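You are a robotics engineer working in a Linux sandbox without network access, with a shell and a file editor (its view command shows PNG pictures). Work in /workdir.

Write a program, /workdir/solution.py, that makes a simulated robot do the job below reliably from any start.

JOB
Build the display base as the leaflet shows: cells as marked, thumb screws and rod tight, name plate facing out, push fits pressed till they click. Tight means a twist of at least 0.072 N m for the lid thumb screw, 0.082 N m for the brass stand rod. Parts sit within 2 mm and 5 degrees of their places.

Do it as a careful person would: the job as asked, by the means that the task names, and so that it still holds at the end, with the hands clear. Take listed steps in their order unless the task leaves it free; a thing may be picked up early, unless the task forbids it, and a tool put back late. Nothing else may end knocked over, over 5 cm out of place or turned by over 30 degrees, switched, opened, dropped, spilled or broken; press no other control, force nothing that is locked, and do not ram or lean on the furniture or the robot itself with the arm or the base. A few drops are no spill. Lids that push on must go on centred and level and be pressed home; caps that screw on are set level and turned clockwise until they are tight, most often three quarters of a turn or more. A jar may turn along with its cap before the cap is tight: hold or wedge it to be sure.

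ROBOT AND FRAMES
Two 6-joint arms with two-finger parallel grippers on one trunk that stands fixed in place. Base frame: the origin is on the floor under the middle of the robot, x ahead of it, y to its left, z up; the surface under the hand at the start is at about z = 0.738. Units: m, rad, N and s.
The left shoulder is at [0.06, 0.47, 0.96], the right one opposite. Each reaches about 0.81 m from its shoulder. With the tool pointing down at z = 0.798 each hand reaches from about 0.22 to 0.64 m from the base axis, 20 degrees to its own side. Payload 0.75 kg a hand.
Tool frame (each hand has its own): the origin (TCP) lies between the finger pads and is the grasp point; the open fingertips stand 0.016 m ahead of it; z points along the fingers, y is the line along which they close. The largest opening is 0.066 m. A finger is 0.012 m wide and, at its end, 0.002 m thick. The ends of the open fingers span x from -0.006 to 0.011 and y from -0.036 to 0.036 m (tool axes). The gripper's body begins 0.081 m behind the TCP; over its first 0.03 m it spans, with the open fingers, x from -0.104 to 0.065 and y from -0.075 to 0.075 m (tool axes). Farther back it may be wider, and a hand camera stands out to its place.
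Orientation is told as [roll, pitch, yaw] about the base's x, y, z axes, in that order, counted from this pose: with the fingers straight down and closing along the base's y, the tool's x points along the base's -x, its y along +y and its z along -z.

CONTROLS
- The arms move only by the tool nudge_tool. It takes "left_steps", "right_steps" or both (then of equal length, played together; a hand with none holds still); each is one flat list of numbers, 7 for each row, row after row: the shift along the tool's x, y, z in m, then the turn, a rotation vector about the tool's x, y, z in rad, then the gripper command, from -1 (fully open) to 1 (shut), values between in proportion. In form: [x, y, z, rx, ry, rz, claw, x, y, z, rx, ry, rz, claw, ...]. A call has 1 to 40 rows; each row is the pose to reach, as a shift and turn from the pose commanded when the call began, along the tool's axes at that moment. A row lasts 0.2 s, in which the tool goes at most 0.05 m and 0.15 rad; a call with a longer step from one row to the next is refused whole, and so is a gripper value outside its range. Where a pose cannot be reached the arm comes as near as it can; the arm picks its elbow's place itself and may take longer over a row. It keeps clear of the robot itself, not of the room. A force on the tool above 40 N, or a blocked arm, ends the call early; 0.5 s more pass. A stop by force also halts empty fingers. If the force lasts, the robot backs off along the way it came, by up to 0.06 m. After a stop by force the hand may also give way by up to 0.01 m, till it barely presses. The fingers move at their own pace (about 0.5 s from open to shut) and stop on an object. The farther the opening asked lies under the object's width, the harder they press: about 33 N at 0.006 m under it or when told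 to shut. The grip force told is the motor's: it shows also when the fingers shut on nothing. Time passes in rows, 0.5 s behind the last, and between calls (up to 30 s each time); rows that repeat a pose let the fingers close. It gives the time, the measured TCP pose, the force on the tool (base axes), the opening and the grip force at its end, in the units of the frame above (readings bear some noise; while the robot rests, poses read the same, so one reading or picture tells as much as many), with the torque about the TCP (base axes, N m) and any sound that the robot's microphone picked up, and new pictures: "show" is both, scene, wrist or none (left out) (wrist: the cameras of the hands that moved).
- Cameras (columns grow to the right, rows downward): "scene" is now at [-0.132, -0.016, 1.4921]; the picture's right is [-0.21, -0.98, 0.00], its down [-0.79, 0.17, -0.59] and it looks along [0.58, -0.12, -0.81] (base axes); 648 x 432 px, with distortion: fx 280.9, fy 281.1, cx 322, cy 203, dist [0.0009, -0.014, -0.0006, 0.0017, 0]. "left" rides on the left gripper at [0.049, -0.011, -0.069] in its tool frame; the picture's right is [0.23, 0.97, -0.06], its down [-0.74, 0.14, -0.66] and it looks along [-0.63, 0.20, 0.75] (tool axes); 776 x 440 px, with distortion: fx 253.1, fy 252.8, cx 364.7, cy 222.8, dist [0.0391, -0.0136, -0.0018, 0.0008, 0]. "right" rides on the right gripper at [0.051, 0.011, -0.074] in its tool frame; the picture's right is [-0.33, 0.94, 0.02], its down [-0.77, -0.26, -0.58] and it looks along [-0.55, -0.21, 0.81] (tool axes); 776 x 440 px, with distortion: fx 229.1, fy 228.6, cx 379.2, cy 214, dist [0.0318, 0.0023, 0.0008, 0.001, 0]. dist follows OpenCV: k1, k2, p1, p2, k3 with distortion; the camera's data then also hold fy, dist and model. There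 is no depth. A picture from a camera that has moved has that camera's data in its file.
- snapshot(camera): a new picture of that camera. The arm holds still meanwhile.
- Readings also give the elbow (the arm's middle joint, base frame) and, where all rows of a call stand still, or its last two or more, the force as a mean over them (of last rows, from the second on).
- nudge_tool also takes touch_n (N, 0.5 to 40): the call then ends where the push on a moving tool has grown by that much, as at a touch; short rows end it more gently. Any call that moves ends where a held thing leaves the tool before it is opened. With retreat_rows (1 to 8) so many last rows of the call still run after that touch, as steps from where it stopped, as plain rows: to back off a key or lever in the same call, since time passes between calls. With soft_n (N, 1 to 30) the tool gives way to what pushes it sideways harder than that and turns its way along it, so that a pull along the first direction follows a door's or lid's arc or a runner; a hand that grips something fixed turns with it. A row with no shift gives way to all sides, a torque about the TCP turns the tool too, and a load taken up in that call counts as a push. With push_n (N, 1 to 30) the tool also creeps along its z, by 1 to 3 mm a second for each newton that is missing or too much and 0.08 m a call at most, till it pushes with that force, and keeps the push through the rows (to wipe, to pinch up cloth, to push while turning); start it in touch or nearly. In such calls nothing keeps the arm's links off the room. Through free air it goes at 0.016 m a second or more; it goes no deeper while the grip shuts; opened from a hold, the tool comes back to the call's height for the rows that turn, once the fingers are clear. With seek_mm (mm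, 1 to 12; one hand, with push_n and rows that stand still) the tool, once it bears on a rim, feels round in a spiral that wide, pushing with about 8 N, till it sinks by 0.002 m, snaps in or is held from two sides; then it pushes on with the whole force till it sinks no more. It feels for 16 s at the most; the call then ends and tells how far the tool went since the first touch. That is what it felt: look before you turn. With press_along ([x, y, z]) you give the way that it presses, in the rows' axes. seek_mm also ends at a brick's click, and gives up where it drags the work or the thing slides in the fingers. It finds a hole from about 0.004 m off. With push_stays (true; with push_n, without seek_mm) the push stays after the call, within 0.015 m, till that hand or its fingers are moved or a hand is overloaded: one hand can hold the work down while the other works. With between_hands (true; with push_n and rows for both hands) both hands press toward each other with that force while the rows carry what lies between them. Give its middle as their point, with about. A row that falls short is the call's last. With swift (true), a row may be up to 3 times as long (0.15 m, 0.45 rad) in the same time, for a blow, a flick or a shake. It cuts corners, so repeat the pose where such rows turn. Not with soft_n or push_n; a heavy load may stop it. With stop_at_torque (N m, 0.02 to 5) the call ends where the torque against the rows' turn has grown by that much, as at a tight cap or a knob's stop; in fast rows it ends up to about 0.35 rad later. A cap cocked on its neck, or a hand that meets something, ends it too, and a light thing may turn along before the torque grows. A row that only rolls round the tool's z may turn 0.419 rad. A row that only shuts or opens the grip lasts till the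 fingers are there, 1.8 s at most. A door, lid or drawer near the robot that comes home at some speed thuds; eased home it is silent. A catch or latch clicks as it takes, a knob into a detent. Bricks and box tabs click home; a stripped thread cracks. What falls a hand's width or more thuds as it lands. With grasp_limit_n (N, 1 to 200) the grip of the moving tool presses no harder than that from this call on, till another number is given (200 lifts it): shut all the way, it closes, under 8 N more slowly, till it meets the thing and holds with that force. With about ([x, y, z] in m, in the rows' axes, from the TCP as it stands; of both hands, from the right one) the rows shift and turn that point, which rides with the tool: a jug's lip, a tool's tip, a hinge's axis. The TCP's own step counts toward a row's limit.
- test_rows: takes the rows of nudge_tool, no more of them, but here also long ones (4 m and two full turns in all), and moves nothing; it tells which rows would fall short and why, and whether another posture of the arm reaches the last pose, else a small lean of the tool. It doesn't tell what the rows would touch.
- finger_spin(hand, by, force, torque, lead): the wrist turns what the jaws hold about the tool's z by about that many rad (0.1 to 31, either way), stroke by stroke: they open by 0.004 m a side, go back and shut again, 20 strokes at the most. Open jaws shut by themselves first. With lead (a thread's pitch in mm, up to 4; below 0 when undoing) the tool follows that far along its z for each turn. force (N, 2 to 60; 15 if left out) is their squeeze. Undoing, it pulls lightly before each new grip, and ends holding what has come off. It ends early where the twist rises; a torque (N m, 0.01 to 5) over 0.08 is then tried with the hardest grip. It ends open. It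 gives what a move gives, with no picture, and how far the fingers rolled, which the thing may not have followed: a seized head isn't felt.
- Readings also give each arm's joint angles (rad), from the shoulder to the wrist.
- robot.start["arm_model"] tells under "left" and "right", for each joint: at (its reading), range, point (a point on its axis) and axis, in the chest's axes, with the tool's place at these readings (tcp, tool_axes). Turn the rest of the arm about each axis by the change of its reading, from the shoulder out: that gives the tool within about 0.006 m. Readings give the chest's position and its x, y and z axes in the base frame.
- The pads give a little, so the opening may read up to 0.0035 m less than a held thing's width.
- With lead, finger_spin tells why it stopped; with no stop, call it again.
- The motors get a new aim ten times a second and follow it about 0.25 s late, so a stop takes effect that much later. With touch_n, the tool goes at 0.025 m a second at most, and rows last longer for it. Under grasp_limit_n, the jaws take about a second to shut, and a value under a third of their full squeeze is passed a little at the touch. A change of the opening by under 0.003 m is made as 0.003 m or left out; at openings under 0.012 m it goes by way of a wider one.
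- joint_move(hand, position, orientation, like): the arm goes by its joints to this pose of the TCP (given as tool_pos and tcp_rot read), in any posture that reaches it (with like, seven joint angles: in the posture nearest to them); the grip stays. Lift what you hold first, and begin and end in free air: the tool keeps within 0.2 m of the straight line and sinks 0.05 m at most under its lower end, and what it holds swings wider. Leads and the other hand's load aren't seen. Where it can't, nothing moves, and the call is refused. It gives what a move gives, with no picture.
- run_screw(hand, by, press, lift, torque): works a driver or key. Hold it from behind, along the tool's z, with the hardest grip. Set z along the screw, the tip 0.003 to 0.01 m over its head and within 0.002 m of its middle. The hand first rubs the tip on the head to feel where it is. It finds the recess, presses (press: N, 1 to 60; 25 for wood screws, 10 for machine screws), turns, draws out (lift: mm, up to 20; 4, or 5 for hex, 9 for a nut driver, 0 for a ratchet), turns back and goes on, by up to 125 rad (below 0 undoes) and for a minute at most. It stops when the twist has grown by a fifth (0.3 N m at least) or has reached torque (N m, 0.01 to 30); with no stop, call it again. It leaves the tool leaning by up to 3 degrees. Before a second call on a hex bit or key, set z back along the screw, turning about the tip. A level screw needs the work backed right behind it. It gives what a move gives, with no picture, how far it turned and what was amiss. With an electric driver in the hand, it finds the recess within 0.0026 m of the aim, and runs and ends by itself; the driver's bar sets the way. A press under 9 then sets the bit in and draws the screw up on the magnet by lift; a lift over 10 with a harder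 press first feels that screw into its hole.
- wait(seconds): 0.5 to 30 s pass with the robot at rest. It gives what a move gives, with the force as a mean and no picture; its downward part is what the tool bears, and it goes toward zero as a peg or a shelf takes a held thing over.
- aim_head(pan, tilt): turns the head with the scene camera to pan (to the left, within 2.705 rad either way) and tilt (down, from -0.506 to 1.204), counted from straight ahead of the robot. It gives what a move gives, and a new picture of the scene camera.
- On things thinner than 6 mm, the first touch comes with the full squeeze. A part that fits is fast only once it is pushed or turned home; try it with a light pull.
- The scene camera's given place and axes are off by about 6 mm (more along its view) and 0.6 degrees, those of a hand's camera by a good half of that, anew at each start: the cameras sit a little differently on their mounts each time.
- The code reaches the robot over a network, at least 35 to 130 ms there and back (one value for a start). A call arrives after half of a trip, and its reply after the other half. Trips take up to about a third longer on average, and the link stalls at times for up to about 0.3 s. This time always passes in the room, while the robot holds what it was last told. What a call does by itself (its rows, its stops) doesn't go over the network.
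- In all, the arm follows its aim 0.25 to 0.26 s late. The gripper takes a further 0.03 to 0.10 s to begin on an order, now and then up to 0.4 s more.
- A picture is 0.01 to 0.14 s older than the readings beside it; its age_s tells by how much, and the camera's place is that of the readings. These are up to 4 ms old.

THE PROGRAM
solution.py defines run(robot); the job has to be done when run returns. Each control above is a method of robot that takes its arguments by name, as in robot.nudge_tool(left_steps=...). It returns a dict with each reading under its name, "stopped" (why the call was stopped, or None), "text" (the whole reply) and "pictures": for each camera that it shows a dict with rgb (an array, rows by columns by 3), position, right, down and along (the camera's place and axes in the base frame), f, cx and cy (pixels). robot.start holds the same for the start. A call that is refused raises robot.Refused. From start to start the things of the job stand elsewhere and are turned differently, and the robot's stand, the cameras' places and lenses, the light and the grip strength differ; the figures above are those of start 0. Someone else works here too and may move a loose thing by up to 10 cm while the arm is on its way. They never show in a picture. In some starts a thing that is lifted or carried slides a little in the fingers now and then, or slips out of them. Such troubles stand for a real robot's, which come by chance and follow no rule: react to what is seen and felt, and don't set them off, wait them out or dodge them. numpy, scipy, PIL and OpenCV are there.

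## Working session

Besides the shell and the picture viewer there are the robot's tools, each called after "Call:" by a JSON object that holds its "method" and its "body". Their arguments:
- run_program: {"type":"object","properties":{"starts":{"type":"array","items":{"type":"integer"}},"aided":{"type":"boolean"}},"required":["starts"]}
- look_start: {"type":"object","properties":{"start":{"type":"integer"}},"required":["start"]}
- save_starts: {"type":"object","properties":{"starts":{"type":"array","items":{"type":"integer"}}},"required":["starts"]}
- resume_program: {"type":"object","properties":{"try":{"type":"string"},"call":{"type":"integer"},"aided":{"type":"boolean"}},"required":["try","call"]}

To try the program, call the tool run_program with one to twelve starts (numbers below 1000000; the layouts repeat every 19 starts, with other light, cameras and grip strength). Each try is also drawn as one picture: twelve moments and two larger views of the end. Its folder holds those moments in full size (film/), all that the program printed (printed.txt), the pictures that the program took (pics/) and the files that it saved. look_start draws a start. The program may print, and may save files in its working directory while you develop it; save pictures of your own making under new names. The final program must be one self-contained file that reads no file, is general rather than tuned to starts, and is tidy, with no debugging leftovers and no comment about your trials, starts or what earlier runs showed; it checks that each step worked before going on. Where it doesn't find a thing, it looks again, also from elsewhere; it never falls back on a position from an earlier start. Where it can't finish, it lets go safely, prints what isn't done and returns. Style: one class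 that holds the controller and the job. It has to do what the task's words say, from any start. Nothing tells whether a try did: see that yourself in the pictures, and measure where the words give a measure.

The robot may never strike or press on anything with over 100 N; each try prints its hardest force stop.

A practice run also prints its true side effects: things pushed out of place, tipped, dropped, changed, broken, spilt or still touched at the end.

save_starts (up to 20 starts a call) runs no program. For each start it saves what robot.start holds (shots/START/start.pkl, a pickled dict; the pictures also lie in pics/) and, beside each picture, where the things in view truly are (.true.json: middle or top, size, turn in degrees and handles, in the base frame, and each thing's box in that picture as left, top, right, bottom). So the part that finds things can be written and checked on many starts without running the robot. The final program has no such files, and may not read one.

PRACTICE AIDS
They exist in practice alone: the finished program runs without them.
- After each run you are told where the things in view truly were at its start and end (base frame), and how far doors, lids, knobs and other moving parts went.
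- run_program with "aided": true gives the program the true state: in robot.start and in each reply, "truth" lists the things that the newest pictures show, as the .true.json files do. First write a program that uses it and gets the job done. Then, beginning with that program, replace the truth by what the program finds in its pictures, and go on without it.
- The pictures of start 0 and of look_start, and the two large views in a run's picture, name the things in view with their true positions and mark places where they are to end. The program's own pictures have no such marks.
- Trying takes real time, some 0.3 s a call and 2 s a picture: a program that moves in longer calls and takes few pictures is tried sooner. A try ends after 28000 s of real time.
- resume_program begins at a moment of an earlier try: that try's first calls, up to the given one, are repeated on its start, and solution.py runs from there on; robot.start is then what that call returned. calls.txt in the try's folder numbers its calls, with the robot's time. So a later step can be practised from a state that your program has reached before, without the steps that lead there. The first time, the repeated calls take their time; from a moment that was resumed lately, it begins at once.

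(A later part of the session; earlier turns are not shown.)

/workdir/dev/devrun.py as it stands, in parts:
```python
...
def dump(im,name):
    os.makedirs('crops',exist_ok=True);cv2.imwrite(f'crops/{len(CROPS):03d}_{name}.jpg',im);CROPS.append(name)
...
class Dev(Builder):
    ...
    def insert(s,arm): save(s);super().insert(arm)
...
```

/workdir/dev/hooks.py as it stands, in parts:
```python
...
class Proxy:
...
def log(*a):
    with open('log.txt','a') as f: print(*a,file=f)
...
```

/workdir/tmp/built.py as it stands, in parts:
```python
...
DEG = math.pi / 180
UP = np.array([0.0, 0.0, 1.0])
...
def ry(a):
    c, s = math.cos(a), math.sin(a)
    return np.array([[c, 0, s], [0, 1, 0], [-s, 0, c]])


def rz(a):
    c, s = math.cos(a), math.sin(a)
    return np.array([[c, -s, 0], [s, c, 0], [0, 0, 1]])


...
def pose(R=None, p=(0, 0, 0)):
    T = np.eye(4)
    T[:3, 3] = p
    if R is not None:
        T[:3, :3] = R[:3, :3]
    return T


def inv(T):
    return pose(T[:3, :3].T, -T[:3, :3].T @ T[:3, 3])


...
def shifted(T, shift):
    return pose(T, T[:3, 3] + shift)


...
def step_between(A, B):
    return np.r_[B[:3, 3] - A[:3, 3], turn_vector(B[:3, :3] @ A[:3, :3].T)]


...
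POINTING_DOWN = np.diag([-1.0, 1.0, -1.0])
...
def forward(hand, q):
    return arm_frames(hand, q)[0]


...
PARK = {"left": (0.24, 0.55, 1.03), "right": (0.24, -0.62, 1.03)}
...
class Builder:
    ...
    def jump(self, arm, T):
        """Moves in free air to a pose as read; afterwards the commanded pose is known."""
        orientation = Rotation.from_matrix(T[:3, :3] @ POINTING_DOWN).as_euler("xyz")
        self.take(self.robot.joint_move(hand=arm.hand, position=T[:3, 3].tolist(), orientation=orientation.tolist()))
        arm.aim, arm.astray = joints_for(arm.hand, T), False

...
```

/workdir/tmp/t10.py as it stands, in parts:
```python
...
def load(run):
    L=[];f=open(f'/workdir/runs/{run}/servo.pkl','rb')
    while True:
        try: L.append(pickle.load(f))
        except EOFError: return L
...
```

```bash
cd /workdir; cat dev/devrun.py dev/hooks.py dev/off.py dev/sv.py dev/ed.py dev/mock.py dev/lg.sh; cat runs/025_start0/solution.py; ls runs | tail -5; ls tmp | head -80
```

```text
from hooks import *
m=module(os.path.abspath('built.py'));globals().update({k:v for k,v in vars(m).items() if k[0]!='_'})
U=np.array([1e3,1e3,1e3,57.3,57.3,57.3]);np.set_printoptions(precision=1)
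sys.path.insert(0,'/workdir');from mont import mont
CROPS=[];T0=time.time()
def slim(views): return [Record(**{**{k:x for k,x in vars(v).items() if k not in('grid','depth','stuff','marks')},'rgb':v.rgb.round().astype(np.uint8),'log':None,'arm':v.arm.hand}) for v in views]
def crop(v,c,half,things=(),others=(),size=300,gamma=1,label=''):
    u=project(v,c);h=half*v.f[0]/apply(inv(v.pose),c)[2];k=size/(2*h);R=-np.eye(2)
    A=np.c_[k*R,size/2-k*R@u]
    im=cv2.warpAffine(v.rgb[...,::-1].astype(np.float32),A,(size,size),flags=cv2.INTER_CUBIC)
    im=(255*(im.clip(0,255)/255)**gamma).astype(np.uint8)
    for th,col in zip((things,others),((0,255,0),(255,255,0))):
      if th:
        for p in visible_edges(v,th,others if th is things else things,max(1.2,8/k)).pixel@A[:,:2].T+A[:,2]: cv2.circle(im,tuple(int(round(x*8)) for x in p),4,col,-1,cv2.LINE_AA,3)
    cv2.putText(im,label,(3,13),0,.45,(0,255,255),1)
    return im
def dump(im,name):
    os.makedirs('crops',exist_ok=True);cv2.imwrite(f'crops/{len(CROPS):03d}_{name}.jpg',im);CROPS.append(name)
NAME={'lid':'base lid','plate':'name plate','cell':'battery cell','board':'dimmer board','flasher':'flasher module','screw':'lid thumb screw','cap':'dimmer cap','lamp':'uplight lamp','rod':'brass stand rod','mount':'hull mount'}
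class Dev(Builder):
    def L(s,*a): log(f'[{s.robot.n}]',*[round(float(x),2) if isinstance(x,float) else x for x in a])
    def note(s,*a): s.L('NOTE',*a,s.tr(s.in_work))
    def tr(s,part):
        T=[t for t in getattr(s.robot,'seen',[]) if 'centre' in t];box=[t for t in T if t['name']=='display base box'];T=[t for t in T if t['name']==NAME[part.kind]]
        if not(T and box): return ''
        box=box[0];t=min(T,key=lambda t:norm(np.array(t['centre'])-apply(s.kit@part.pose,part.model.middle)));K=pose(rz(box['yaw']*DEG),(*box['centre'][:2],box['foot_top_z'][0]))
        return f"TRUE {apply(inv(K),t['centre'])*1e3} yaw {t['yaw']} tilt {t['tilt']} box {box['centre'][:2]} {box['yaw']}"
    def st(s,n,arm):
        p=arm.load
        if p and p.plan.final: s.L('>>',n,step_between(s.goal(p.plan.step)@p.plan.twin,s.tool(arm)@p.in_hand)*U,'w %.1f'%(arm.width*1e3),'F',arm.wrench[:3],'FAST'*p.fast)
        else: s.L('>>',n,apply(s.tool(arm),TIP)*1e3,'w %.1f'%(arm.width*1e3),'F',arm.wrench[:3])
    def follow(s,arm,path,**kw):
        try: super().follow(arm,path,**kw)
        finally: s.L('follow',arm.hand[0],len(path),'to',s.tool(arm)[:3,3]*1e3,'miss',step_between(s.tool(arm,path[-1]),s.tool(arm))*U,'F',arm.wrench[:3])
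    def bear(s,arm,path,forces,*a,**kw):
        try: super().bear(arm,path,forces,*a,**kw)
        finally: s.st(sys._getframe(1).f_code.co_name+' %.0f'%-np.array(forces)[-1][2],arm)
    def lower(s,arm,*a): s.st('above',arm);super().lower(arm,*a);s.st('lowered',arm)
    def grip(s,arm,w): super().grip(arm,w);s.L('grip %.1f -> %.1f'%(w*1e3,arm.width*1e3),s.robot.last[arm.hand+'_grip_force'])
    def pick(s,part,plan):
        s.L('PICK',part.kind,plan.arm.hand,'cost',float(plan.cost),plan.final,plan.grasp.point*1e3,float(plan.depth*1e3),'tilt',[round(math.asin(s.grasp_pose(plan.grasp,S,0)[2,0])/DEG) for S in (plan.start,plan.end)],'at',part.pose[:3,3]*1e3);super().pick(part,plan)
    def insert(s,arm): save(s);super().insert(arm)
    def seated(s,views,part):
        r=super().seated(views,part);G=s.goal(part.step);s.L('SEATED',r,step_between(G,part.pose)[:3]*1e3,'tilt %.1f'%(math.acos(min(1,G[:3,2]@part.pose[:3,2]))/DEG),s.tr(part));return r
    def say(s,e): s.L('SETBACK',e,'<'.join(f.name for f in traceback.extract_tb(e.__traceback__)[::-1] if 'built' in f.filename))
    def poke(s,part): s.L('POKE',part.kind);return super().poke(part)
    def swing(s,part):
        save(s);a,arc=super().swing(part);s.L('SWING',a.hand,len(arc)*5,'tilt',round(math.asin(arc[0][2,0])/DEG),'z',round(arc[0][2,3]*1e3));return a,arc
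    def place(s,step):
        s.L('=====',[x is step for x in STEPS].index(True),step.kind,'t %.0f'%(time.time()-T0),'sim %.0f'%s.robot.last['clock']);save(s);super().place(step)
    def search(s,views):
        if not views: return
        n=len(s.parts);pickle.dump(slim(views),open(f'views_{s.robot.n}.pkl','wb'));save(s,f's{s.robot.n}');super().search(views);s.L('SEARCH',len(views),[(p.kind,*(apply(p.pose,p.model.middle)*1e3).round().astype(int).tolist()) for p in s.parts[n:]])
    def look(s,arm):
        v=super().look(arm);os.makedirs('v',exist_ok=True);cv2.imwrite(f'v/{s.robot.n:04d}.jpg',v.rgb[...,::-1].round().astype(np.uint8),[1,97,cv2.IMWRITE_JPEG_SAMPLING_FACTOR,cv2.IMWRITE_JPEG_SAMPLING_FACTOR_444])
        pickle.dump(dict(view={**vars(v),'rgb':None,'log':None,'valid':np.packbits(v.valid),'arm':arm.hand,'cover':None},scale=s.scale,things=[(t.kind,v.tool@t.in_hand if t is arm.load else t.pose,t is arm.load,bool(getattr(t,'step',0))) for t in (s.mat,s.box,*s.parts)]),open(f'v/{s.robot.n:04d}.pkl','wb'));return v
    def calibrate(s,arm,view):
        A=s.tool(arm);g=super().calibrate(arm,view);s.L('calib',g,step_between(A,s.tool(arm))*U,'scale %.4f'%s.scale);return g
    def refit(s,views,thing,*a):
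        T,share=super().refit(views,thing,*a);M=pose(p=thing.model.middle);d=step_between(thing.pose@M,T@M);held=thing is views[0].arm.load
        if held: R=views[0].tool[:3,:3].T;d=np.r_[R@d[:3],R@d[3:]]
        s.L('held' if held else 'fit',thing.kind,'%.2f'%share,s._res.count,d*U,'crop',len(CROPS))
        dump(crop(views[0],(T@M)[:3,3],max(.028,.6*norm(thing.model.high-thing.model.low)),[(thing.model,T)],s.scenery(thing),340,.8,f'{len(CROPS)} [{s.robot.n}] {thing.kind} {share:.2f}'),thing.kind)
        return T,share
    def track(s,view,group,*a):
        P=group[0].pose;A=view.tool;ok=super().track(view,group,*a);r=s._res;s.L('observe',group[0].kind,'%.2f'%r.share,r.count,(step_between(P,group[0].pose)*U)[[0,1,5]],(step_between(A,view.tool)*U)[2:5]);return ok
    def match(s,*a): s._res=super().match(*a);return s._res
    def listen(s,reply):
        x=[l for l in reply.get('text','').splitlines() if l[:5] not in ('left_','left ','right','chest','clock','head ','taken') and 'pic' not in l.lower()]
        if x and hasattr(s,'kit'): s.L('TEXT',' | '.join(x)[:300])
        return super().listen(reply)
def resume(robot,run,n):
    global T0;T0=time.time();Dev.survey=lambda s:[]
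    b=restore(Dev,robot,f'/workdir/runs/{run}/state_{n}.pkl',n)
    bp,mp=b.box.pose,b.mat.pose;b.set_scale(b.scale);b.box.pose,b.mat.pose=bp,mp
    same=lambda old:old and min((x for x in STEPS if x.kind==old.kind),key=lambda x:norm(x.place[:2,3]-old.place[:2,3]))
    for p in b.parts:
        p.model=solid(PART_SHAPES[p.kind],b.scale)
        if hasattr(p,'fast'): p.step=same(p.step)
        if hasattr(p,'plan'): p.plan.step=same(p.plan.step)
    return b
def go(b,f=None):
    try: (f or b.build)()
    except Exception: log(traceback.format_exc()[-900:])
    save(b);print('calls',b.robot.n,'real %.0f'%(time.time()-T0),'wall %.0f'%b.robot.wall,'undone',[x.kind for x,_ in b.undone()],'setbacks',open('log.txt').read().count('SETBACK'))
"""development wrapper: builds the sources, logs calls, saves and restores the controller state"""
import glob,sys,time,pickle,os,types,json,traceback
os.environ['OMP_NUM_THREADS']=os.environ['OPENBLAS_NUM_THREADS']='1'
def source(): return ''.join(open(f).read() for f in sorted(glob.glob('/workdir/src/*.py')))
def module(path=None):
    m=types.ModuleType('built');sys.modules['built']=m;t=source();path=path or '/workdir/tmp/built.py';open(path,'w').write(t)
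    exec(compile(t,path,'exec'),m.__dict__);m.cv2.setNumThreads(1);m.np.set_printoptions(precision=2,suppress=True,linewidth=200);return m
class Proxy:
    def __init__(s,robot,n=0): s._r=robot;s.n=n;s.start=robot.start;s.Refused=robot.Refused;s.truth={};s.last=robot.start;s.wall=0;s.note(robot.start)
    def note(s,r):
        t=r.get('truth')
        if t:
            s.seen=t if isinstance(t,list) else t['things']
            for x in (t if isinstance(t,list) else t['things']):
                if 'size' in x:
                    L=s.truth.setdefault(x['name'],[]);L[:]=[u for u in L if sum((a-b)**2 for a,b in zip(u['centre'],x['centre']))>.01**2]+[x]
    def __getattr__(s,k):
        f=getattr(s._r,k)
        def g(**kw):
            t=time.time()
            try: r=f(**kw)
            finally: s.n+=1;s.wall+=time.time()-t
            s.note(r)
            if 'left_width' in r: s.last=r
            s.reply=r
            return r
        return g
def log(*a):
    with open('log.txt','a') as f: print(*a,file=f)
def save(b,name=None):
    d={k:v for k,v in vars(b).items() if k!='robot'};d['_truth']=b.robot.truth
    pickle.dump(d,open(f'state_{name or b.robot.n}.pkl','wb'));log('saved',b.robot.n)
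def restore(cls,robot,path,n):
    b=cls.__new__(cls);d=pickle.load(open(path,'rb'));b.robot=Proxy(robot,n);b.robot.truth=d.pop('_truth');vars(b).update(d);return b
"""offline helpers"""
import sys;sys.path.insert(0,'/workdir/dev');sys.path.insert(0,'/workdir')
from mock import *
from mont import mont
m=module()
globals().update({k:v for k,v in vars(m).items() if k[0]!='_'})
U=np.array([1e3,1e3,1e3,57.3,57.3,57.3])
def crop(v,c,half,things=(),others=(),size=300,gamma=1,label='',upright=True):
    """crop round the world point c, half in m"""
    u=project(v,c);h=half*v.f[0]/apply(inv(v.pose),c)[2];k=size/(2*h)
    d=unit(project(v,c+1e-3*UP)-u) if upright else np.array([0,1.])
    R=np.array([[-d[1],d[0]],[-d[0],-d[1]]])
    A=np.c_[k*R,size/2-k*R@u]
    im=cv2.warpAffine(v.rgb[...,::-1].astype(np.float32),A,(size,size),flags=cv2.INTER_CUBIC)
    im=(255*(im.clip(0,255)/255)**gamma).astype(np.uint8)
    if things:
        for p in visible_edges(v,things,others,max(1.2,6/k)).pixel@A[:,:2].T+A[:,2]: cv2.circle(im,tuple(int(round(x*8)) for x in p),5,(0,255,0),-1,cv2.LINE_AA,3)
    cv2.putText(im,label,(3,13),0,.45,(0,255,255),1)
    return im
def show(ims,cols=4): mont(ims,'/workdir/tmp/a.png',cols,rot=False)
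def centre(p): return apply(p.pose,(p.model.low+p.model.high)/2)
def near(V,c,n): return sorted([v for v in V if at_pixels(v.valid,project(v,c)) and cast(v.cover,v.pose[:3,3],unit(c-v.pose[:3,3])[None])[3][0]<0],key=lambda v:norm(v.pose[:3,3]-c))[:n]
def gt(st):
    b,V,P,s=layout(m,st)
    for p,(k,T) in zip(P,pickle.load(open('/workdir/tmp/gt.pkl','rb'))[0][st]): p.pose=T
    return b,V,P
def state(run,n):
    b=Builder.__new__(Builder);d=pickle.load(open(f'/workdir/runs/{run}/state_{n}.pkl','rb'));d.pop('_truth');vars(b).update(d)
    bp,mp=b.box.pose,b.mat.pose;b.set_scale(b.scale);b.box.pose,b.mat.pose=bp,mp
    same=lambda old:old and min((x for x in STEPS if x.kind==old.kind),key=lambda x:norm(x.place[:2,3]-old.place[:2,3]))
    for p in b.parts:
        p.model=solid(PART_SHAPES[p.kind],b.scale);p.step=same(p.step)
        if hasattr(p,'plan'): p.plan.step=same(p.plan.step)
    return b
def seen(run,n):
    """a saved picture with the things as they were believed"""
    d=pickle.load(open(f'/workdir/runs/{run}/v/{n:04d}.pkl','rb'));v=Record(**d['view']);v.rgb=cv2.imread(f'/workdir/runs/{run}/v/{n:04d}.jpg')[...,::-1].astype(np.float32);v.log=np.log(v.rgb+12)
    v.valid=np.unpackbits(v.valid)[:v.rgb[...,0].size].reshape(v.rgb.shape[:2]).astype(bool);v.cover=fingers_at(v.tool,v.width);v.n=n
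    v.things=[Record(kind=k,pose=T,held=h,placed=pl,model=solid({'mat':mat_shapes,'box':box_shapes}.get(k,lambda:PART_SHAPES[k])(),d['scale'])) for k,T,h,pl in d['things']];return v
def searched(run,n):
    b=state(run,f's{n}');V=pickle.load(open(f'/workdir/runs/{run}/views_{n}.pkl','rb'))
    for v in V: v.rgb=v.rgb.astype(np.float32);v.log=np.log(v.rgb+12);v.arm=b.arms[v.arm]
    return b,V
"""sv.py RUN half-mm calls... : crops round the fingertips, bare and with the believed edges"""
import sys;sys.path.insert(0,'/workdir/dev')
from off import *
half=float(sys.argv[2])*MM;A=[];B=[]
for n in sys.argv[3:]:
    run=sys.argv[1]
    if ':' in n: r,n=n.split(':');run=run+'_start'+r
    n=max(k for k in (int(os.path.basename(f)[:4]) for f in glob.glob(f'/workdir/runs/{run}/v/*.pkl')) if k<=int(n))
    v=seen(run,n);c=apply(v.tool,TIP);size=min(330,1500//min(len(sys.argv)-3,6))
    for t in v.things:
        if t.held and t.kind=='rod': c=t.pose[:3,3]
    A.append(crop(v,c,half,size=size,gamma=.75,label=run[9:]+':'+str(n)));B.append(crop(v,c,half,[(t.model,t.pose) for t in v.things],size=size,gamma=.75))
show(A if os.environ.get('BARE') else A+B,min(len(A),6))
def sub(f,a,b):
    import glob;f,=glob.glob('/workdir/src/'+f+'*.py') if len(f)<3 else [f]
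    t=open(f).read();assert t.count(a)==1,(f,a,t.count(a));open(f,'w').write(t.replace(a,b))
def between(f,a,b,new):
    """replaces from the start of a up to the start of b"""
    import glob;f,=glob.glob('/workdir/src/'+f+'*.py') if len(f)<3 else [f]
    t=open(f).read();assert t.count(a)==1,(f,a,t.count(a));i=t.index(a);j=t.index(b,i+1) if b else len(t);open(f,'w').write(t[:i]+new+t[j:])
from hooks import *
NAMES={'base lid':'lid','name plate':'plate','battery cell':'cell','dimmer board':'board','flasher module':'flasher','lid thumb screw':'screw','dimmer cap':'cap','uplight lamp':'lamp','brass stand rod':'rod','hull mount':'mount'}
def truths(st):
    L=[]
    for c in ('scene','left','right'):
        for t in json.load(open(f'/workdir/shots/{st%19}/pics/000_{c}.true.json'))['things']:
            if not any(t['name']==u['name'] and t['centre']==u['centre'] for u in L): L.append(t)
    return L
def true_kit(m,L):
    tr={t['name']:t for t in L};b=tr['display base box']
    return m.pose(m.rz(b['yaw']*m.DEG),(*b['centre'][:2],b['foot_top_z'][0])),tr['display base board']['size'][0]/.8
def true_parts(m,L,s):
    K,_=true_kit(m,L);out=[];np=m.np
    for t in L:
        k=NAMES.get(t['name'])
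        if not k: continue
        mod=m.solid(m.PART_SHAPES[k],s);R=m.rz(t['yaw']*m.DEG)
        if k=='cell': R=R@m.ry(np.pi/2)
        elif t['tilt']>50: R=R@m.rz(np.pi/2)@m.ry(np.pi/2)
        out.append(m.Record(kind=k,model=mod,pose=m.inv(K)@m.pose(R,t['centre'])@m.pose(p=-(mod.low+mod.high)/2),tilt=t['tilt'],seat=None))
    return out
def mock(m,st):
    L=truths(st);b=m.Builder(m.Record(start=pickle.load(open(f'/workdir/shots/{st}/start.pkl','rb'))));b.kit,s=true_kit(m,L);b.set_scale(s)
    b.parts=true_parts(m,L,s);v=m.make_view(b.robot.start['pictures']['scene']);b.furniture=m.find_leaflet(m.moved_view(v,m.inv(m.find_kit(v)[0])));return b
def load_run(m,run,name='survey'):
    np=m.np;b=m.Builder.__new__(m.Builder);d=pickle.load(open(f'/workdir/runs/{run}/state_{name}.pkl','rb'));d.pop('_truth');vars(b).update(d);b.set_scale(b.scale)
    V=pickle.load(open(f'/workdir/runs/{run}/views.pkl','rb'))
    for v in V: v.rgb=v.rgb.astype(np.float32);v.log=np.log(v.rgb+12);v.arm=b.arms[v.arm]
    return b,V

def survey_run(st): return {0:'007',13:'007'}.get(st,'011' if st<10 else '012')+f'_start{st}'
def layout(m,st):
    b,V=load_run(m,survey_run(st));L=truths(st);K,s=true_kit(m,L);return b,V,true_parts(m,L,s),s
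#!/bin/bash
# lg.sh RUN [from-call] [to-call] [exclude-regex] [width]
awk -v a=${2:-0} -v b=${3:-99999} '{if(match($1,/^\[[0-9]+\]/))n=substr($1,2)+0; if(n>=a&&n<=b)print}' /workdir/runs/$1/log.txt | grep -v "${4:-follow\|observe\|calib\|saved}" | sed 's/  */ /g;s/\[ /[/g;s/ \]/]/g;s/\. / /g;s/\.\]/]/g;s/-0\([] ]\)/0\1/g' | cut -c1-${5:-190}
import sys; sys.path.insert(0,'/workdir/dev')
from devrun import *
def run(robot):
    b=resume(robot,'022_start0',275);b.in_work=None
    for p in b.parts:
        p.fast=p.step is not None
        if p.fast: p.step=min((x for x in STEPS if x.kind==p.kind),key=lambda x:norm(b.goal(x)[:3,3]-p.pose[:3,3]))
    STEPS[:]=[x for x in STEPS if x.kind!='cell' or any(p.step is x for p in b.parts)]
    for x in STEPS:
        for p in b.parts:
            if p.step is x: p.pose=b.goal(x)
    go(b)
022_start0
023_start0
024_start0
025_start0
026_start0
D.pkl
V.pkl
V_004_start0.pkl
V_004_start13.pkl
V_006_start0.pkl
a.png
built.py
built0.py
built10.py
d_bak.py
err.pkl
err.py
err2.py
err3.py
err4.py
err5.py
err6.py
gt.pkl
l2.png
l6.png
lay.py
lay2.py
lay3.py
o1
o1.txt
o2
o2.txt
servo.py
src_013
src_022
t1.py
t10.py
t11.py
t2.py
t3.py
t4.py
t5.py
t6.py
t7.py
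t8.py
t9.py
u1.py
u2.py
u3.py
u4.py
```

```bash
cd /workdir; cat runs/026_start0/solution.py; cat runs/026_start0/printed.txt | cut -c1-400 | head -30; dev/lg.sh 025_start0 275 400 'observe\|calib\|saved' 150 | head -150
```

```text
import sys; sys.path.insert(0,'/workdir/dev')
from devrun import *
def run(robot):
    b=Dev(Proxy(robot))
    for a in b.arms.values(): b.jump(a,pose(POINTING_DOWN,PARK[a.hand]))
    d=pickle.load(open('/workdir/runs/025_start0/v/0413.pkl','rb'));q=d['view']['q'];a=b.arms['left'];T=forward('left',q)
    log(q.round(3).tolist(),T[:3,3]*1e3,(T[:3,3]-.2*T[:3,2])*1e3)
    def test(a,Ts):
        back=inv(forward(a.hand,a.aim));return b.robot.test_rows(**{a.hand+'_steps':np.ravel([np.r_[step_between(np.eye(4),back@T),-1] for T in Ts]).tolist()})
    r=test(a,[shifted(T,h*UP) for h in (.1,.05,0,-.01,-.03,-.05)]);log(r)
    r=test(a,[shifted(T,.1*UP)]+[shifted(T,(-x,0,.1)) for x in (.02,.04,.06,.1)]);log(r)
    b.jump(a,shifted(T,(.03,0,.1)));b.send(a,[joints_for('left',shifted(T,(-x,0,.1))) for x in (0,.02,.04,.06)]);log(b.robot.reply['text'],b.robot.reply.keys())
[275] ===== 5 screw t 0 sim 644
[275] PICK screw right cost 2.74 False [0 0 19.5] 5.0 tilt [0, 0] at [168.8 -107.7 7.5]
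[276] follow r 23 to [185 -110.5 62.7] miss [0.6 -0.7 -0.9 -0.2 -0.1 -0.1] F [-0.3 0.6 1.8]
[277] fit screw 0.95 58 [11.1 -1 -0.5 0 -0.4 0.8] crop 0
[277] SETBACK the screw has shifted pick<fetch<place<build
[278] >> press 0 [189 -110.9 47.1] w 40.0 F [2.9 1.9 -0.8]
[279] grip 46.0 -> 45.9 0.1
[280] follow r 7 to [183.5 -109.8 103.1] miss [-1 1 0.2 0 0.2 -0.1] F [0.6 1 -3.5]
[281] follow r 11 to [179.2 -113.5 139.9] miss [0.3 1.6 0.6 0.2 0.3 -0.2] F [2.2 1.1 -2.6]
[283] follow r 19 to [202.4 -128.7 134.1] miss [0.8 -0.7 -0.4 0 0 -0.3] F [2.5 2.1 -0.9]
[285] follow r 31 to [221.8 -88.1 134.9] miss [0.1 0.4 -0.2 -0.1 0 -0.3] F [-5.8 -2.2 -0.3]
[286] SEARCH 3 [('screw', 192, -112, 7)]
[286] ===== 5 screw t 31 sim 674
[286] PICK screw right cost 2.92 False [0 0 3.9] 3.0 tilt [0, 0] at [180.8 -110.3 6.8]
[287] follow r 16 to [181.4 -110.9 64.6] miss [0.6 -0.3 -0.4 0.1 0 0] F [5.8 3.3 -2.7]
[288] fit screw 0.91 58 [0 0.2 -0.3 -0.1 -0.8 0.3] crop 1
[289] follow r 6 to [180.4 -110.2 37.9] miss [0 0.4 0.4 0 0.1 -0.2] F [-3.1 -2.8 2.1]
[290] follow r 5 to [180.1 -111.2 18.6] miss [-0.2 -0.7 -0.9 -0.1 -0.1 0.3] F [0.8 -0.4 2.8]
[291] fit screw 0.80 141 [-0.1 0.1 0 0 0.3 0.1] crop 2
[292] grip 0.0 -> 3.2 32.3
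[293] follow r 7 to [179.1 -110.9 63.3] miss [-0.8 -0.1 -0.2 -0.1 0.1 0] F [1.6 0.7 -4.1]
[294] held screw 0.92 76 [-0.8 0 0.4 0 2 -0.4] crop 3
[295] follow r 19 to [-103.3 -109 59.4] miss [1 -0.2 -1.3 -0.2 -0.2 -0.2] F [1.5 1.7 1.1]
[296] held screw 0.84 76 [0 0 -0.1 0 -0.1 0.2] crop 4
[297] follow r 4 to [-104.2 -108.4 46.2] miss [0.1 0.5 0.5 0.2 0 -0.1] F [-0.4 1.2 1.3]
[298] follow r 7 to [-103.7 -109.2 19] miss [0.6 -0.4 -0.1 -0.1 -0.3 0.3] F [-2.3 -2.9 2.7]
[299] >> press 0 [-103.7 -112.3 2.3] w 3.2 F [1.6 4.2 -0.3]
[300] grip 12.5 -> 13.2 0.0
[301] follow r 6 to [-105 -108.3 54.1] miss [-1.4 0.4 0.4 0.1 0.3 -0.1] F [2.9 3.5 -3.3]
[301] PICK screw right cost 2.8 False [0 0 16.6] 3.0 tilt [0, 0] at [-103.6 -107.7 5.7]
[302] follow r 5 to [-102.2 -121.7 64.6] miss [1.4 -1.2 0.8 -0.2 -0.2 0.2] F [2.1 3.6 -2.9]
[303] fit screw 0.95 56 [1.8 -0.3 -0.1 -0.4 0 -0.4] crop 5
[304] follow r 6 to [-103.6 -120.5 37.6] miss [-1.6 0.4 0.7 0.1 0 0] F [0.3 0.6 3]
[305] follow r 1 to [-101.7 -120.3 37.9] miss [0.4 0.6 0.4 0.1 -0.1 0.1] F [-2.9 -4.1 -1.8]
[306] follow r 5 to [-101.1 -120.7 18.6] miss [0.9 0.1 -0.2 -0.3 0 -0.2] F [0.1 -0.9 2.6]
[307] follow r 1 to [-103 -120.4 18] miss [-1.1 0.4 -0.7 0.1 0.4 0.2] F [2.9 6.6 -1.1]
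[308] fit screw 0.90 137 [0.1 0.3 0.7 -1.4 0 0] crop 6
[309] grip 0.0 -> 14.0 33.0
[310] follow r 7 to [-103.4 -120 63.9] miss [-0.4 0.3 1.1 0.2 0.2 0.1] F [0.3 1.1 -2.8]
[311] held screw 0.76 75 [-0.4 -0.1 0 0 0.9 0] crop 7
[312] follow r 4 to [-104.9 -121.5 59.8] miss [0 -0.2 0.7 -0.2 0.1 0.1] F [5.8 9.6 -1.7]
[313] held screw 0.81 72 [0 0 0 0 0 0] crop 8
[314] follow r 5 to [-104.1 -121.6 43] miss [0.8 -0.3 -1.1 -0.1 -0.2 0.1] F [0.3 -0.5 1]
[315] follow r 7 to [-104.3 -121.3 18.3] miss [0.5 0 0.7 -0.1 -0.1 0.1] F [-0.1 0.6 2.1]
[316] >> press 0 [-104.4 -124.5 1.9] w 14.0 F [2.3 3.3 2.1]
[317] grip 23.4 -> 24.0 0.0
[318] follow r 6 to [-104.8 -121.4 55.3] miss [-0.6 0.2 1.1 0 0.1 -0.2] F [0.4 1.4 -3.7]
[318] PICK screw left cost 1.99 True [0 0 19.5] 3.5 tilt [52, -38] at [-104.1 -108.4 7.8]
[319] follow r 28 to [511.4 -284 281.7] miss [0.3 -0.1 -1.3 0 0 0.3] F [3.5 -3.2 1.7]
[320] follow l 31 to [-103.6 -139.7 57.8] miss [0.5 0.6 0.1 -0.1 0.1 -0.3] F [-0.9 5.6 2.4]
[321] fit screw 0.67 69 [1.4 3.5 0.2 -3.2 -0.5 11.1] crop 9
[322] follow l 8 to [-98.5 -137.5 32.1] miss [-0.7 -0.1 0.2 -0.1 0.2 -0.1] F [-1.5 8.1 2.8]
[323] follow l 5 to [-96.6 -138.5 14.4] miss [1.2 -1 0.5 -0.1 -0.2 0] F [-1.9 7.3 2.7]
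[324] follow l 1 to [-97.1 -137.4 16.3] miss [0.7 0.2 0.6 0.1 -0.2 -0.1] F [1.8 -5.3 -1.5]
[325] fit screw 0.82 155 [0.5 -0.5 -0.5 -8.8 -1.7 -0.6] crop 10
[326] grip 0.0 -> 14.3 33.1
[327] follow l 7 to [-100.1 -137 59.6] miss [-1.8 0 -2 0 0.5 0] F [2.2 -5.4 -4.3]
[328] held screw 0.89 65 [-0.1 0.1 1.5 -0.1 -2.6 0] crop 11
[329] follow l 29 to [-82 -3.2 95.9] miss [-1.4 1.1 -0.8 0.1 0 0.2] F [0.7 -2.1 2.7]
[330] held screw 0.78 67 [-0.1 -0.1 0 0 0 0] crop 12
[331] follow l 6 to [-80.4 -5 70.5] miss [-0.5 -0.3 -2.2 -0.2 0.4 0.2] F [-3.2 3.1 1.1]
[332] held screw 0.79 67 [0 0.1 0 -0.6 -0.1 0.3] crop 13
[333] follow l 8 to [-82.7 -2.7 68.8] miss [-0.4 -0.1 -0.2 -0.1 0.4 -0.2] F [5.7 -7.4 -2.5]
[334] follow l 3 to [-81.9 -2.6 66.5] miss [0.3 -0.1 1.6 0.1 -0.2 0] F [0.5 -0.2 3.1]
[335] >> feel_for_hole 3 [3.4 -2.6 12.9 -6.6 -10.1 -0.4] w 14.3 F [6.1 -10.5 4.1] 
[336] >> feel_for_hole 3 [0.7 -2.1 12.9 -0.1 0.2 -0.2] w 14.3 F [1.1 -1.7 2.2] 
[337] >> press 1 [-0.3 -2.3 12.5 -0.2 0.3 -0.1] w 14.3 F [0.5 -0.6 0.3] 
[338] held screw 0.89 66 [-0.4 0.1 0.1 -0.3 -1.9 0.1] crop 14
[339] follow l 3 to [-79.6 -6.9 73.9] miss [0.3 -0.4 0.9 -0.1 -0.3 -0.1] F [1.3 -1.7 -4]
[340] held screw 0.80 65 [0 0 0.1 -0.1 0.4 0.1] crop 15
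[341] follow l 8 to [-83.5 -3.5 68.4] miss [-0.5 0.1 -0.7 0.1 0.1 -0.2] F [7.1 -8.6 -2.3]
[342] follow l 2 to [-83.5 -3.8 67.1] miss [-0.5 -0.1 2.1 -0.1 0.1 0.2] F [-6.9 7 4.9]
[343] >> feel_for_hole 3 [1.5 -3.5 13.3 -6.8 -10 -0.1] w 14.3 F [5.7 -10.1 3.3] 
[344] >> feel_for_hole 3 [0.3 -3.2 12.8 0.1 -0.1 -0.1] w 14.3 F [-1.5 2.4 4.9] 
[345] >> press 1 [0.1 -3.2 12.8 0.1 -0.1 -0.1] w 14.3 F [-1.1 1.1 1.3] 
[346] held screw 0.91 65 [-0.1 0 0 0 -0.1 0] crop 16
[347] follow l 3 to [-79.2 -7.8 72.7] miss [0.4 -0.5 -0.4 -0.1 -0.2 0] F [1.4 -2.1 -3.8]
[348] held screw 0.92 63 [-0.6 0.1 0.6 -0.5 -1.4 0.2] crop 17
[349] follow l 8 to [-82.2 -0.9 70.1] miss [-0.8 0.1 0.6 0.2 0.2 0] F [3.4 -4.8 -1.9]
[350] follow l 1 to [-80.3 -0.5 71.3] miss [1.2 0.6 0.9 0.2 -0.5 0.1] F [4.5 -5.3 -0.6]
[351] follow l 2 to [-81.6 -1.7 68.8] miss [-0.1 -0.7 -0.6 -0.3 0.1 -0.1] F [-6.6 8.2 1.3]
[352] follow l 2 to [-81.3 -0.4 66.8] miss [0.1 0.6 1.4 0.1 0 -0.1] F [0.9 -1.2 4]
[353] >> feel_for_hole 3 [4 -0.3 12.7 -6.5 -10.2 -0.5] w 14.3 F [5.4 -8.8 2.7] 
[354] >> feel_for_hole 3 [1.2 0.3 12.3 0 0 -0.1] w 14.3 F [2.7 -3.5 3.4] 
[355] >> press 1 [1.3 0.3 12.2 0 0 -0.1] w 14.3 F [2 -2.1 1.6] 
[356] held screw 0.92 63 [0.2 0 0 0 1.2 0] crop 18
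[357] follow l 3 to [-80 -4.6 70.1] miss [-1.6 -0.9 -3.1 -0.3 0.4 0.1] F [0 -1.3 -4.3]
[358] held screw 0.88 64 [0.2 0.1 0 -0.2 1.5 0.1] crop 19
[359] follow l 8 to [-79.8 -8.6 68.3] miss [-0.7 0.1 -1.2 0 0.2 0] F [-6.8 10.6 1.1]
[360] follow l 1 to [-78.4 -9.5 67.7] miss [0.8 -0.8 -0.5 -0.2 -0.3 0] F [4.8 -8.1 -0.2]
[361] follow l 1 to [-78.7 -9.5 67] miss [0.5 -0.7 -1 -0.2 -0.2 -0.1] F [5.1 -8.6 -1]
[362] follow l 2 to [-79.1 -8.4 67.1] miss [0 0.3 1.6 0 0.1 0.2] F [-1.9 3.4 -0.4]
[363] >> feel_for_hole 3 [3.7 -7.8 15.6 6.8 9.5 -0.4] w 14.3 F [-5.8 9.1 0.7] 
[364] >> feel_for_hole 3 [4.2 -9.1 12.2 0.1 -0.3 -0.8] w 14.3 F [3.4 -5.8 5.7] 
[365] >> press 1 [4 -9.1 12.2 0.2 -0.3 -0.8] w 14.3 F [0.6 0.1 0.9] 
[366] held screw 0.92 60 [-0.2 -0.1 0 0.8 -0.4 -0.3] crop 20
[367] follow l 3 to [-78 -14.6 72.1] miss [-1.8 -0.9 -0.9 -0.3 0.5 0.1] F [-0.3 -0.4 -3.7]
[368] held screw 0.89 64 [0 0.1 0 -0.2 0.1 0.1] crop 21
[369] follow l 8 to [-80.9 -1.1 70.2] miss [-0.2 -0.7 0.9 -0.1 0.1 0.1] F [5.2 -6.2 -2.1]
[370] follow l 1 to [-80.2 0 71.1] miss [0.5 0.5 0.6 0.3 -0.2 -0.2] F [3.3 -3.6 -0.7]
[371] follow l 1 to [-81.1 -0.5 70.5] miss [-0.4 0.1 -0.3 -0.2 0.2 0.1] F [-0.1 1.1 -0.4]
[372] follow l 3 to [-81.6 0.5 66.3] miss [-1 0.9 1 0.1 -0.1 0.2] F [0.4 -1.8 5.8]
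[373] >> feel_for_hole 3 [1.6 1.5 12.2 -7.2 -9.7 -0.1] w 14.3 F [3.4 -6.4 5] 
[374] >> feel_for_hole 3 [1.1 2 12.1 0.1 -0.1 0.1] w 14.3 F [-2.7 3.2 2.5] 
[375] >> press 1 [0.3 1.4 11.7 0 0.1 0.1] w 14.3 F [1.7 -2.2 0] 
[376] held screw 0.97 62 [0.3 0.1 -0.3 -0.2 1.7 0.1] crop 22
[377] follow l 3 to [-78.1 -3.2 73.5] miss [1.2 0 0.6 0 -0.5 0] F [3.7 -5.3 -3.7]
[377] SETBACK the screw does not find its seat insert<place<build
[378] follow l 6 to [-78.4 -2.2 109.1] miss [-0.2 1 0.5 0.1 -0.4 0] F [1.2 -3.9 -3.5]
[379] follow l 28 to [-96.1 -138.7 56.8] miss [1.4 -0.5 -0.6 0 -0.3 -0.2] F [-0.7 1.8 0.4]
[380] held screw 0.84 67 [0 -0.3 0.1 0.4 -0.6 -0.2] crop 23
[381] follow l 5 to [-98.5 -137.9 42.3] miss [-1.2 0.5 0 -0.1 -0.1 0.2] F [0.1 -1.3 1.1]
[382] follow l 1 to [-98 -138.1 41.6] miss [-0.6 0.2 0.1 0.2 0 0.1] F [1.4 -3.5 -1.9]
[383] follow l 7 to [-98 -138.9 15.7] miss [-0.7 -0.5 0 0.1 -0.1 0.1] F [-1.1 6.7 3.6]
[384] >> press 0 [-26.6 -107.4 -17.7 19.4 93.6 -109.7] w 14.3 F [1.4 -4 -2.5] 
[385] grip 20.4 -> 20.3 0.1
[386] follow l 6 to [-99.5 -139.7 49.9] miss [-1.5 -0.8 -0.9 -0.3 0.4 0.1] F [0.9 -5.7 -4.2]
[387] follow l 11 to [-111.5 -137.6 135.2] miss [-0.2 -0.3 0.1 0 0 -0.1] F [3.9 -9.1 -1.9]
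[389] follow l 16 to [-136.3 -144.7 134.5] miss [0 0.7 -0.3 -0.1 -0.2 -0.1] F [2.1 -5.4 -3]
[392] follow l 46 to [-139.6 -120.2 136.3] miss [-1.3 0.4 -1.1 -0.2 0.1 -0.2] F [-3.9 4.8 0.2]
[393] SEARCH 3 [('screw', -102, -120, 6)]
[393] ===== 5 screw t 379 sim 876
[393] PICK screw right cost 2.8 False [0 0 16.6] 3.0 tilt [-1, 0] at [-105.7 -108.6 6.1]
[394] follow l 23 to [-657.5 -212.9 283] miss [-0.7 0.6 0 0.1 0 0] F [3.3 1.8 1.9]
[395] follow r 27 to [-101.9 -119.4 64.5] miss [0.1 1.7 0.4 0.3 0.2 -0.2] F [-5.3 -8.6 1]
[396] fit screw 0.63 59 [0.3 1.3 0.1 -0.3 -0.1 -4.3] crop 24
[397] follow r 6 to [-102.2 -117.4 37.8] miss [0 0.5 0.6 0 0.1 -0.2] F [-4.1 -5.5 1.5]
[398] follow r 5 to [-101.8 -119 18.2] miss [0.4 -1.1 -0.9 0 0 0] F [-0.2 0.7 1.6]
[399] follow r 1 to [-101.9 -118.6 17.9] miss [0.3 -0.6 -0.4 -0.1 -0.1 0.1] F [1.1 2.1 -0.9]
[400] fit screw 0.67 142 [0 -0.8 0.8 -5.8 -1.3 0.1] crop 25
```

View /workdir/start0/pics/000_scene.png

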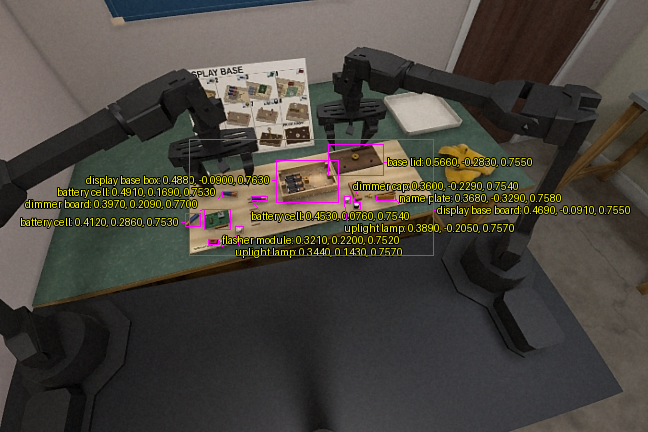

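```bash
cd /workdir; cat runs/026_start0/log.txt | cut -c1-1500; dev/lg.sh 025_start0 401 440 'observe\|calib\|saved' 150 | head -60
```

```text
[-1.343, 0.837, 1.424, 1.208, 1.049, 1.099] [338.  -11.2 814.7] [171.6 -11.2 925.6]
{'stopped': None, 'text': 'left hand would fall short: row 1, 2, 3, 4, 5, 6 (row 1: joint 6 at its end (1 is at the shoulder); short by 0.235 m and 1.257 rad; another posture of the arm reaches the last pose)', 'left hand would fall short': 'row 1, 2, 3, 4, 5, 6 (row 1: joint 6 at its end (1 is at the shoulder); short by 0.235 m and 1.257 rad; another posture of the arm reaches the last pose)', 'truth': [{'name': 'base lid', 'centre': [0.566, -0.283, 0.755], 'size': [0.175, 0.106, 0.018], 'yaw': 95.0, 'tilt': 0, 'foot_top_z': [0.747, 0.764]}, {'name': 'name plate', 'centre': [0.368, -0.329, 0.758], 'size': [0.061, 0.003, 0.023], 'yaw': 82.0, 'tilt': 0, 'foot_top_z': [0.747, 0.77]}, {'name': 'battery cell', 'centre': [0.412, 0.286, 0.753], 'size': [0.049, 0.014, 0.014], 'yaw': 133.0, 'tilt': 11, 'foot_top_z': [0.745, 0.761]}, {'name': 'battery cell', 'centre': [0.491, 0.169, 0.753], 'size': [0.049, 0.014, 0.014], 'yaw': -112.0, 'tilt': 11, 'foot_top_z': [0.745, 0.761]}, {'name': 'battery cell', 'centre': [0.453, 0.076, 0.754], 'size': [0.049, 0.014, 0.014], 'yaw': -96.0, 'tilt': 3, 'foot_top_z': [0.746, 0.762]}, {'name': 'dimmer board', 'centre': [0.397, 0.209, 0.77], 'size': [0.051, 0.074, 0.031], 'yaw': 6.0, 'tilt': 0, 'foot_top_z': [0.754, 0.786]}, {'name': 'flasher module', 'centre': [0.321, 0.22, 0.752], 'size': [0.025, 0.014, 0.01], 'yaw': -106.0, 'tilt': 0, 'foot_top_z': [0.747, 0.756]}, {'name': 'lid thumb screw', 'centre': [0.426, -0.347, 0.754], 'size': [0.016, 0.016
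{'stopped': None, 'text': 'left hand would fall short: row 1, 2, 3, 4, 5 (row 1: joint 6 at its end (1 is at the shoulder); short by 0.235 m and 1.257 rad; another posture of the arm reaches the last pose)', 'left hand would fall short': 'row 1, 2, 3, 4, 5 (row 1: joint 6 at its end (1 is at the shoulder); short by 0.235 m and 1.257 rad; another posture of the arm reaches the last pose)', 'truth': [{'name': 'base lid', 'centre': [0.566, -0.283, 0.755], 'size': [0.175, 0.106, 0.018], 'yaw': 95.0, 'tilt': 0, 'foot_top_z': [0.747, 0.764]}, {'name': 'name plate', 'centre': [0.368, -0.329, 0.758], 'size': [0.061, 0.003, 0.023], 'yaw': 82.0, 'tilt': 0, 'foot_top_z': [0.747, 0.77]}, {'name': 'battery cell', 'centre': [0.412, 0.286, 0.753], 'size': [0.049, 0.014, 0.014], 'yaw': 133.0, 'tilt': 11, 'foot_top_z': [0.745, 0.761]}, {'name': 'battery cell', 'centre': [0.491, 0.169, 0.753], 'size': [0.049, 0.014, 0.014], 'yaw': -112.0, 'tilt': 11, 'foot_top_z': [0.745, 0.761]}, {'name': 'battery cell', 'centre': [0.453, 0.076, 0.754], 'size': [0.049, 0.014, 0.014], 'yaw': -96.0, 'tilt': 3, 'foot_top_z': [0.746, 0.762]}, {'name': 'dimmer board', 'centre': [0.397, 0.209, 0.77], 'size': [0.051, 0.074, 0.031], 'yaw': 6.0, 'tilt': 0, 'foot_top_z': [0.754, 0.786]}, {'name': 'flasher module', 'centre': [0.321, 0.22, 0.752], 'size': [0.025, 0.014, 0.01], 'yaw': -106.0, 'tilt': 0, 'foot_top_z': [0.747, 0.756]}, {'name': 'lid thumb screw', 'centre': [0.426, -0.347, 0.754], 'size': [0.016, 0.016, 0.02
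clock: 9.2
left_tool_pos: [0.2767, -0.0105, 0.8962]
left_tcp_rot: [-0.135, 0.969, 2.997]
left_wrist_force: [1.0, -8.6, -3.7]
left_moment: [-0.08, 0.0, -0.12]
left_width: 0.0659
left_grip_force: 0.2
left_joint angles: [1.464, 0.651, 0.0, 1.461, -1.079, 1.211, -1.241]
left_elbow: [0.0839, 0.242, 1.1629]
right_tool_pos: [0.2403, -0.6192, 1.0262]
right_tcp_rot: [0.012, 0.014, 0.0]
right_wrist_force: [3.5, -2.5, 2.0]
right_moment: [0.1, 0.06, -0.01]
right_width: 0.0659
right_grip_force: 0.1
right_joint angles: [-0.691, -0.394, 0.0, 2.079, 0.0, 1.477, -0.691]
right_elbow: [0.014, -0.4321, 1.2599]
left joints allow a turn about the tool's z of: [1.745, -4.189]
chest position: [0.0002, 0.0001, 0.9601]
chest axes: [[1.0, 0.0, 0.0], [0.0, 1.0, 0.0], [0.0, 0.0, 1.0]]
head pan, tilt: [-0.209, 0.942] dict_keys(['stopped', 'text', 'clock', 'left_tool_pos', 'left_tcp_rot', 'left_wrist_force', 'left_moment', 'left_width', 'left_grip_force', 'left_joint angles', 'left_elbow', 'right_tool_pos', 'right_tcp_rot', 'right_wrist_force', 'right_moment', 'right_width', 'right_grip_force', 'right_joint angles', 'right_elbow', "left joints allow a turn about the tool's z of", 'chest position', 'chest axes', 'head pan, tilt', 'truth', 'pictures'])
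[401] grip 0.0 -> 14.3 32.9
[402] follow r 7 to [-101.8 -118.7 62.7] miss [0.1 0 -0.2 0.1 0.1 0.3] F [1.2 1.7 -3.8]
[403] held screw 0.80 72 [0.4 0 0.2 0.1 8.8 0.2] crop 26
[404] follow r 9 to [-104.3 -124.5 58] miss [-0.1 0.4 -0.4 -0.1 -0.1 0] F [4.4 9.1 -2.7]
[405] held screw 0.94 67 [-0.1 -0.1 1.7 0.1 7.7 0.3] crop 27
[406] follow r 7 to [-103.9 -127 44.7] miss [0.3 0.1 0.3 -0.3 0.3 -0.1] F [4.8 8.2 -2.3]
[407] follow r 7 to [-105.9 -127.5 19.1] miss [-1.7 -0.4 1.1 0.1 0.2 0] F [-1.6 -3.4 2.3]
[408] >> press 0 [-105.8 -124.9 2.6] w 14.3 F [-0.2 -1.8 -1]
[409] grip 23.4 -> 23.2 0.1
[410] follow r 6 to [-105.5 -128.3 53.2] miss [-0.2 -0.2 -0.6 -0.1 0.1 0.1] F [0.9 1 -3.4]
[410] PICK screw left cost 2.13 True [0 0 19.5] 3.5 tilt [52, -38] at [-105.2 -110.5 7.1]
[411] follow r 28 to [511.6 -283.8 282] miss [0.5 0.1 -1 -0.3 0.1 0.2] F [2.7 -1.6 0.9]
[412] follow l 31 to [-106.6 -140.6 57.8] miss [-1.3 1.8 0.9 -0.2 0 0.1] F [-0.9 6.4 2.1]
[413] fit screw 0.94 68 [-0.9 0.4 -0.1 -0.4 0 -0.2] crop 28
[414] follow l 6 to [-104.5 -140.9 57.5] miss [1.3 2.3 27.6 -0.1 -0.3 0.4] F [-0.7 3.5 2.4]
[415] follow l 6 to [-104.5 -140.9 57.5] miss [1.3 2.3 27.6 -0.1 -0.3 0.4] F [-0.9 2.9 2.3]
[416] follow l 6 to [-107.9 -141.3 63.3] miss [-2.1 1.9 33.4 -0.2 1.3 0.3] F [2.5 -7.6 -4.9]
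[417] follow l 8 to [-107.3 -141.2 79.2] miss [-1.5 2 67.3 -0.3 0.8 0.7] F [-1 0.7 2.2]
[418] follow l 8 to [-107.2 -141.1 79.2] miss [-1.4 2.1 67.3 -0.3 0.8 0.7] F [-0.7 0.9 0.9]
[419] fit screw 0.97 130 [0 -0.1 -0.2 -0.4 0 0.2] crop 29
[420] grip 0.0 -> 0.0 25.8
[420] SETBACK the fingers missed the screw pick<fetch<place<build
[421] >> press 0 [-116 -117.5 126.8] w 0.0 F [-0.1 -0.5 -3.6]
[422] grip 6.0 -> 5.9 0.0
[423] follow l 7 to [-114.7 -122.9 240.3] miss [0.7 9.7 66.5 -0.3 1.4 0.7] F [-0.4 -0.4 -3.2]
[424] follow l 11 to [-122.4 -133.1 197.5] miss [-7.3 8.4 62.5 -0.2 1.9 1.2] F [1.4 -3.4 2.1]
[426] follow l 16 to [-144.7 -144.1 201.4] miss [-4.7 5.5 66.6 -0.3 1.6 0.8] F [3.2 -6.6 0.1]
[429] follow l 46 to [-151.3 -119.6 204.5] miss [-9.3 5.2 67.1 -0.4 1.9 1] F [-4.3 4 0.3]
[430] SEARCH 3 [('screw', -106, -123, 8)]
[430] ===== 5 screw t 462 sim 963
[430] PICK screw left cost 2.05 True [0 0 19.5] 3.5 tilt [53, -38] at [-106.4 -111.7 7.6]
[432] follow l 40 to [-113.9 -134 122.7] miss [-7.6 9.6 65.4 -0.6 1.5 1.3] F [-0.2 0.1 1.7]
[433] fit screw 0.94 49 [0.4 -0.2 0 -0.2 0 0.1] crop 30
[434] follow l 10 to [-112.8 -135.4 95.7] miss [-7.1 8.3 65.4 -0.3 1.3 1.3] F [0 -1.9 1.6]
[435] follow l 8 to [-111.3 -137 95.4] miss [-5.6 6.7 65.1 -0.5 1.4 1.1] F [-0.8 1 2.1]
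[436] follow l 8 to [-108.3 -137.2 99.9] miss [-2.6 6.6 69.6 -0.4 0.7 0.8] F [0.3 -0.9 2.3]
[437] follow l 9 to [-107.7 -138.6 81.1] miss [-2 5.2 68.7 -0.3 0.8 0.9] F [0.5 -1.4 1.7]
[438] follow l 8 to [-107.6 -139 79.5] miss [-1.9 4.7 67.1 -0.2 0.9 0.8] F [-0.2 2.2 1.7]
[439] fit screw 0.91 111 [0.1 0.4 -0.1 0 0 -0.1] crop 31
[440] grip 0.0 -> 0.0 25.7
[440] SETBACK the fingers missed the screw pick<fetch<place<build
```

```bash
cd /workdir; cat > solution.py <<'E'
import sys; sys.path.insert(0,'/workdir/dev')
from devrun import *
def run(robot):
    b=Dev(Proxy(robot))
    for a in b.arms.values(): b.jump(a,pose(POINTING_DOWN,PARK[a.hand]))
    d=pickle.load(open('/workdir/runs/025_start0/v/0413.pkl','rb'));q=d['view']['q'];a=b.arms['left'];T=forward('left',q)
    def test(a,Ts):
        back=inv(forward(a.hand,a.aim));return b.robot.test_rows(**{a.hand+'_steps':np.ravel([np.r_[step_between(np.eye(4),back@T),-1] for T in Ts]).tolist()})['text']
    b.jump(a,shifted(T,(.03,0,.1)))
    log(test(a,[shifted(T,h*UP) for h in np.arange(.1,-.1,-.01)]))
    out=[]
    for tilt,yaw,spin in ((55,0,0),(55,0,180),(55,0,90),(30,0,0),(30,0,180),(0,0,0),(0,0,180),(55,30,0),(55,-30,0)):
        R=rz(yaw*DEG)@ry(-tilt*DEG)@rz(spin*DEG)@POINTING_DOWN
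        S=pose(R,(.38,.1,.93))
        try: b.jump(a,S)
        except robot.Refused as e: log('refused',tilt,yaw,spin,e);continue
        for y in (.25,.15,.07,0,-.05):
            for z in (.76,.82,.9):
                xs=np.arange(.22,0.0,-.01);Ts=[pose(R,np.array((x,y,0))+.2*R[:,2]*(1,1,0)+z*UP) for x in xs]
                t=time.time();r=test(a,Ts);out.append((tilt,yaw,spin,y,z,Ts,r));log(tilt,yaw,spin,y,z,r[:40],'...',r[r.find('('):][:150],'%.1f'%(time.time()-t))
    pickle.dump(out,open('probe.pkl','wb'))
E
```

```text
(no output)
```

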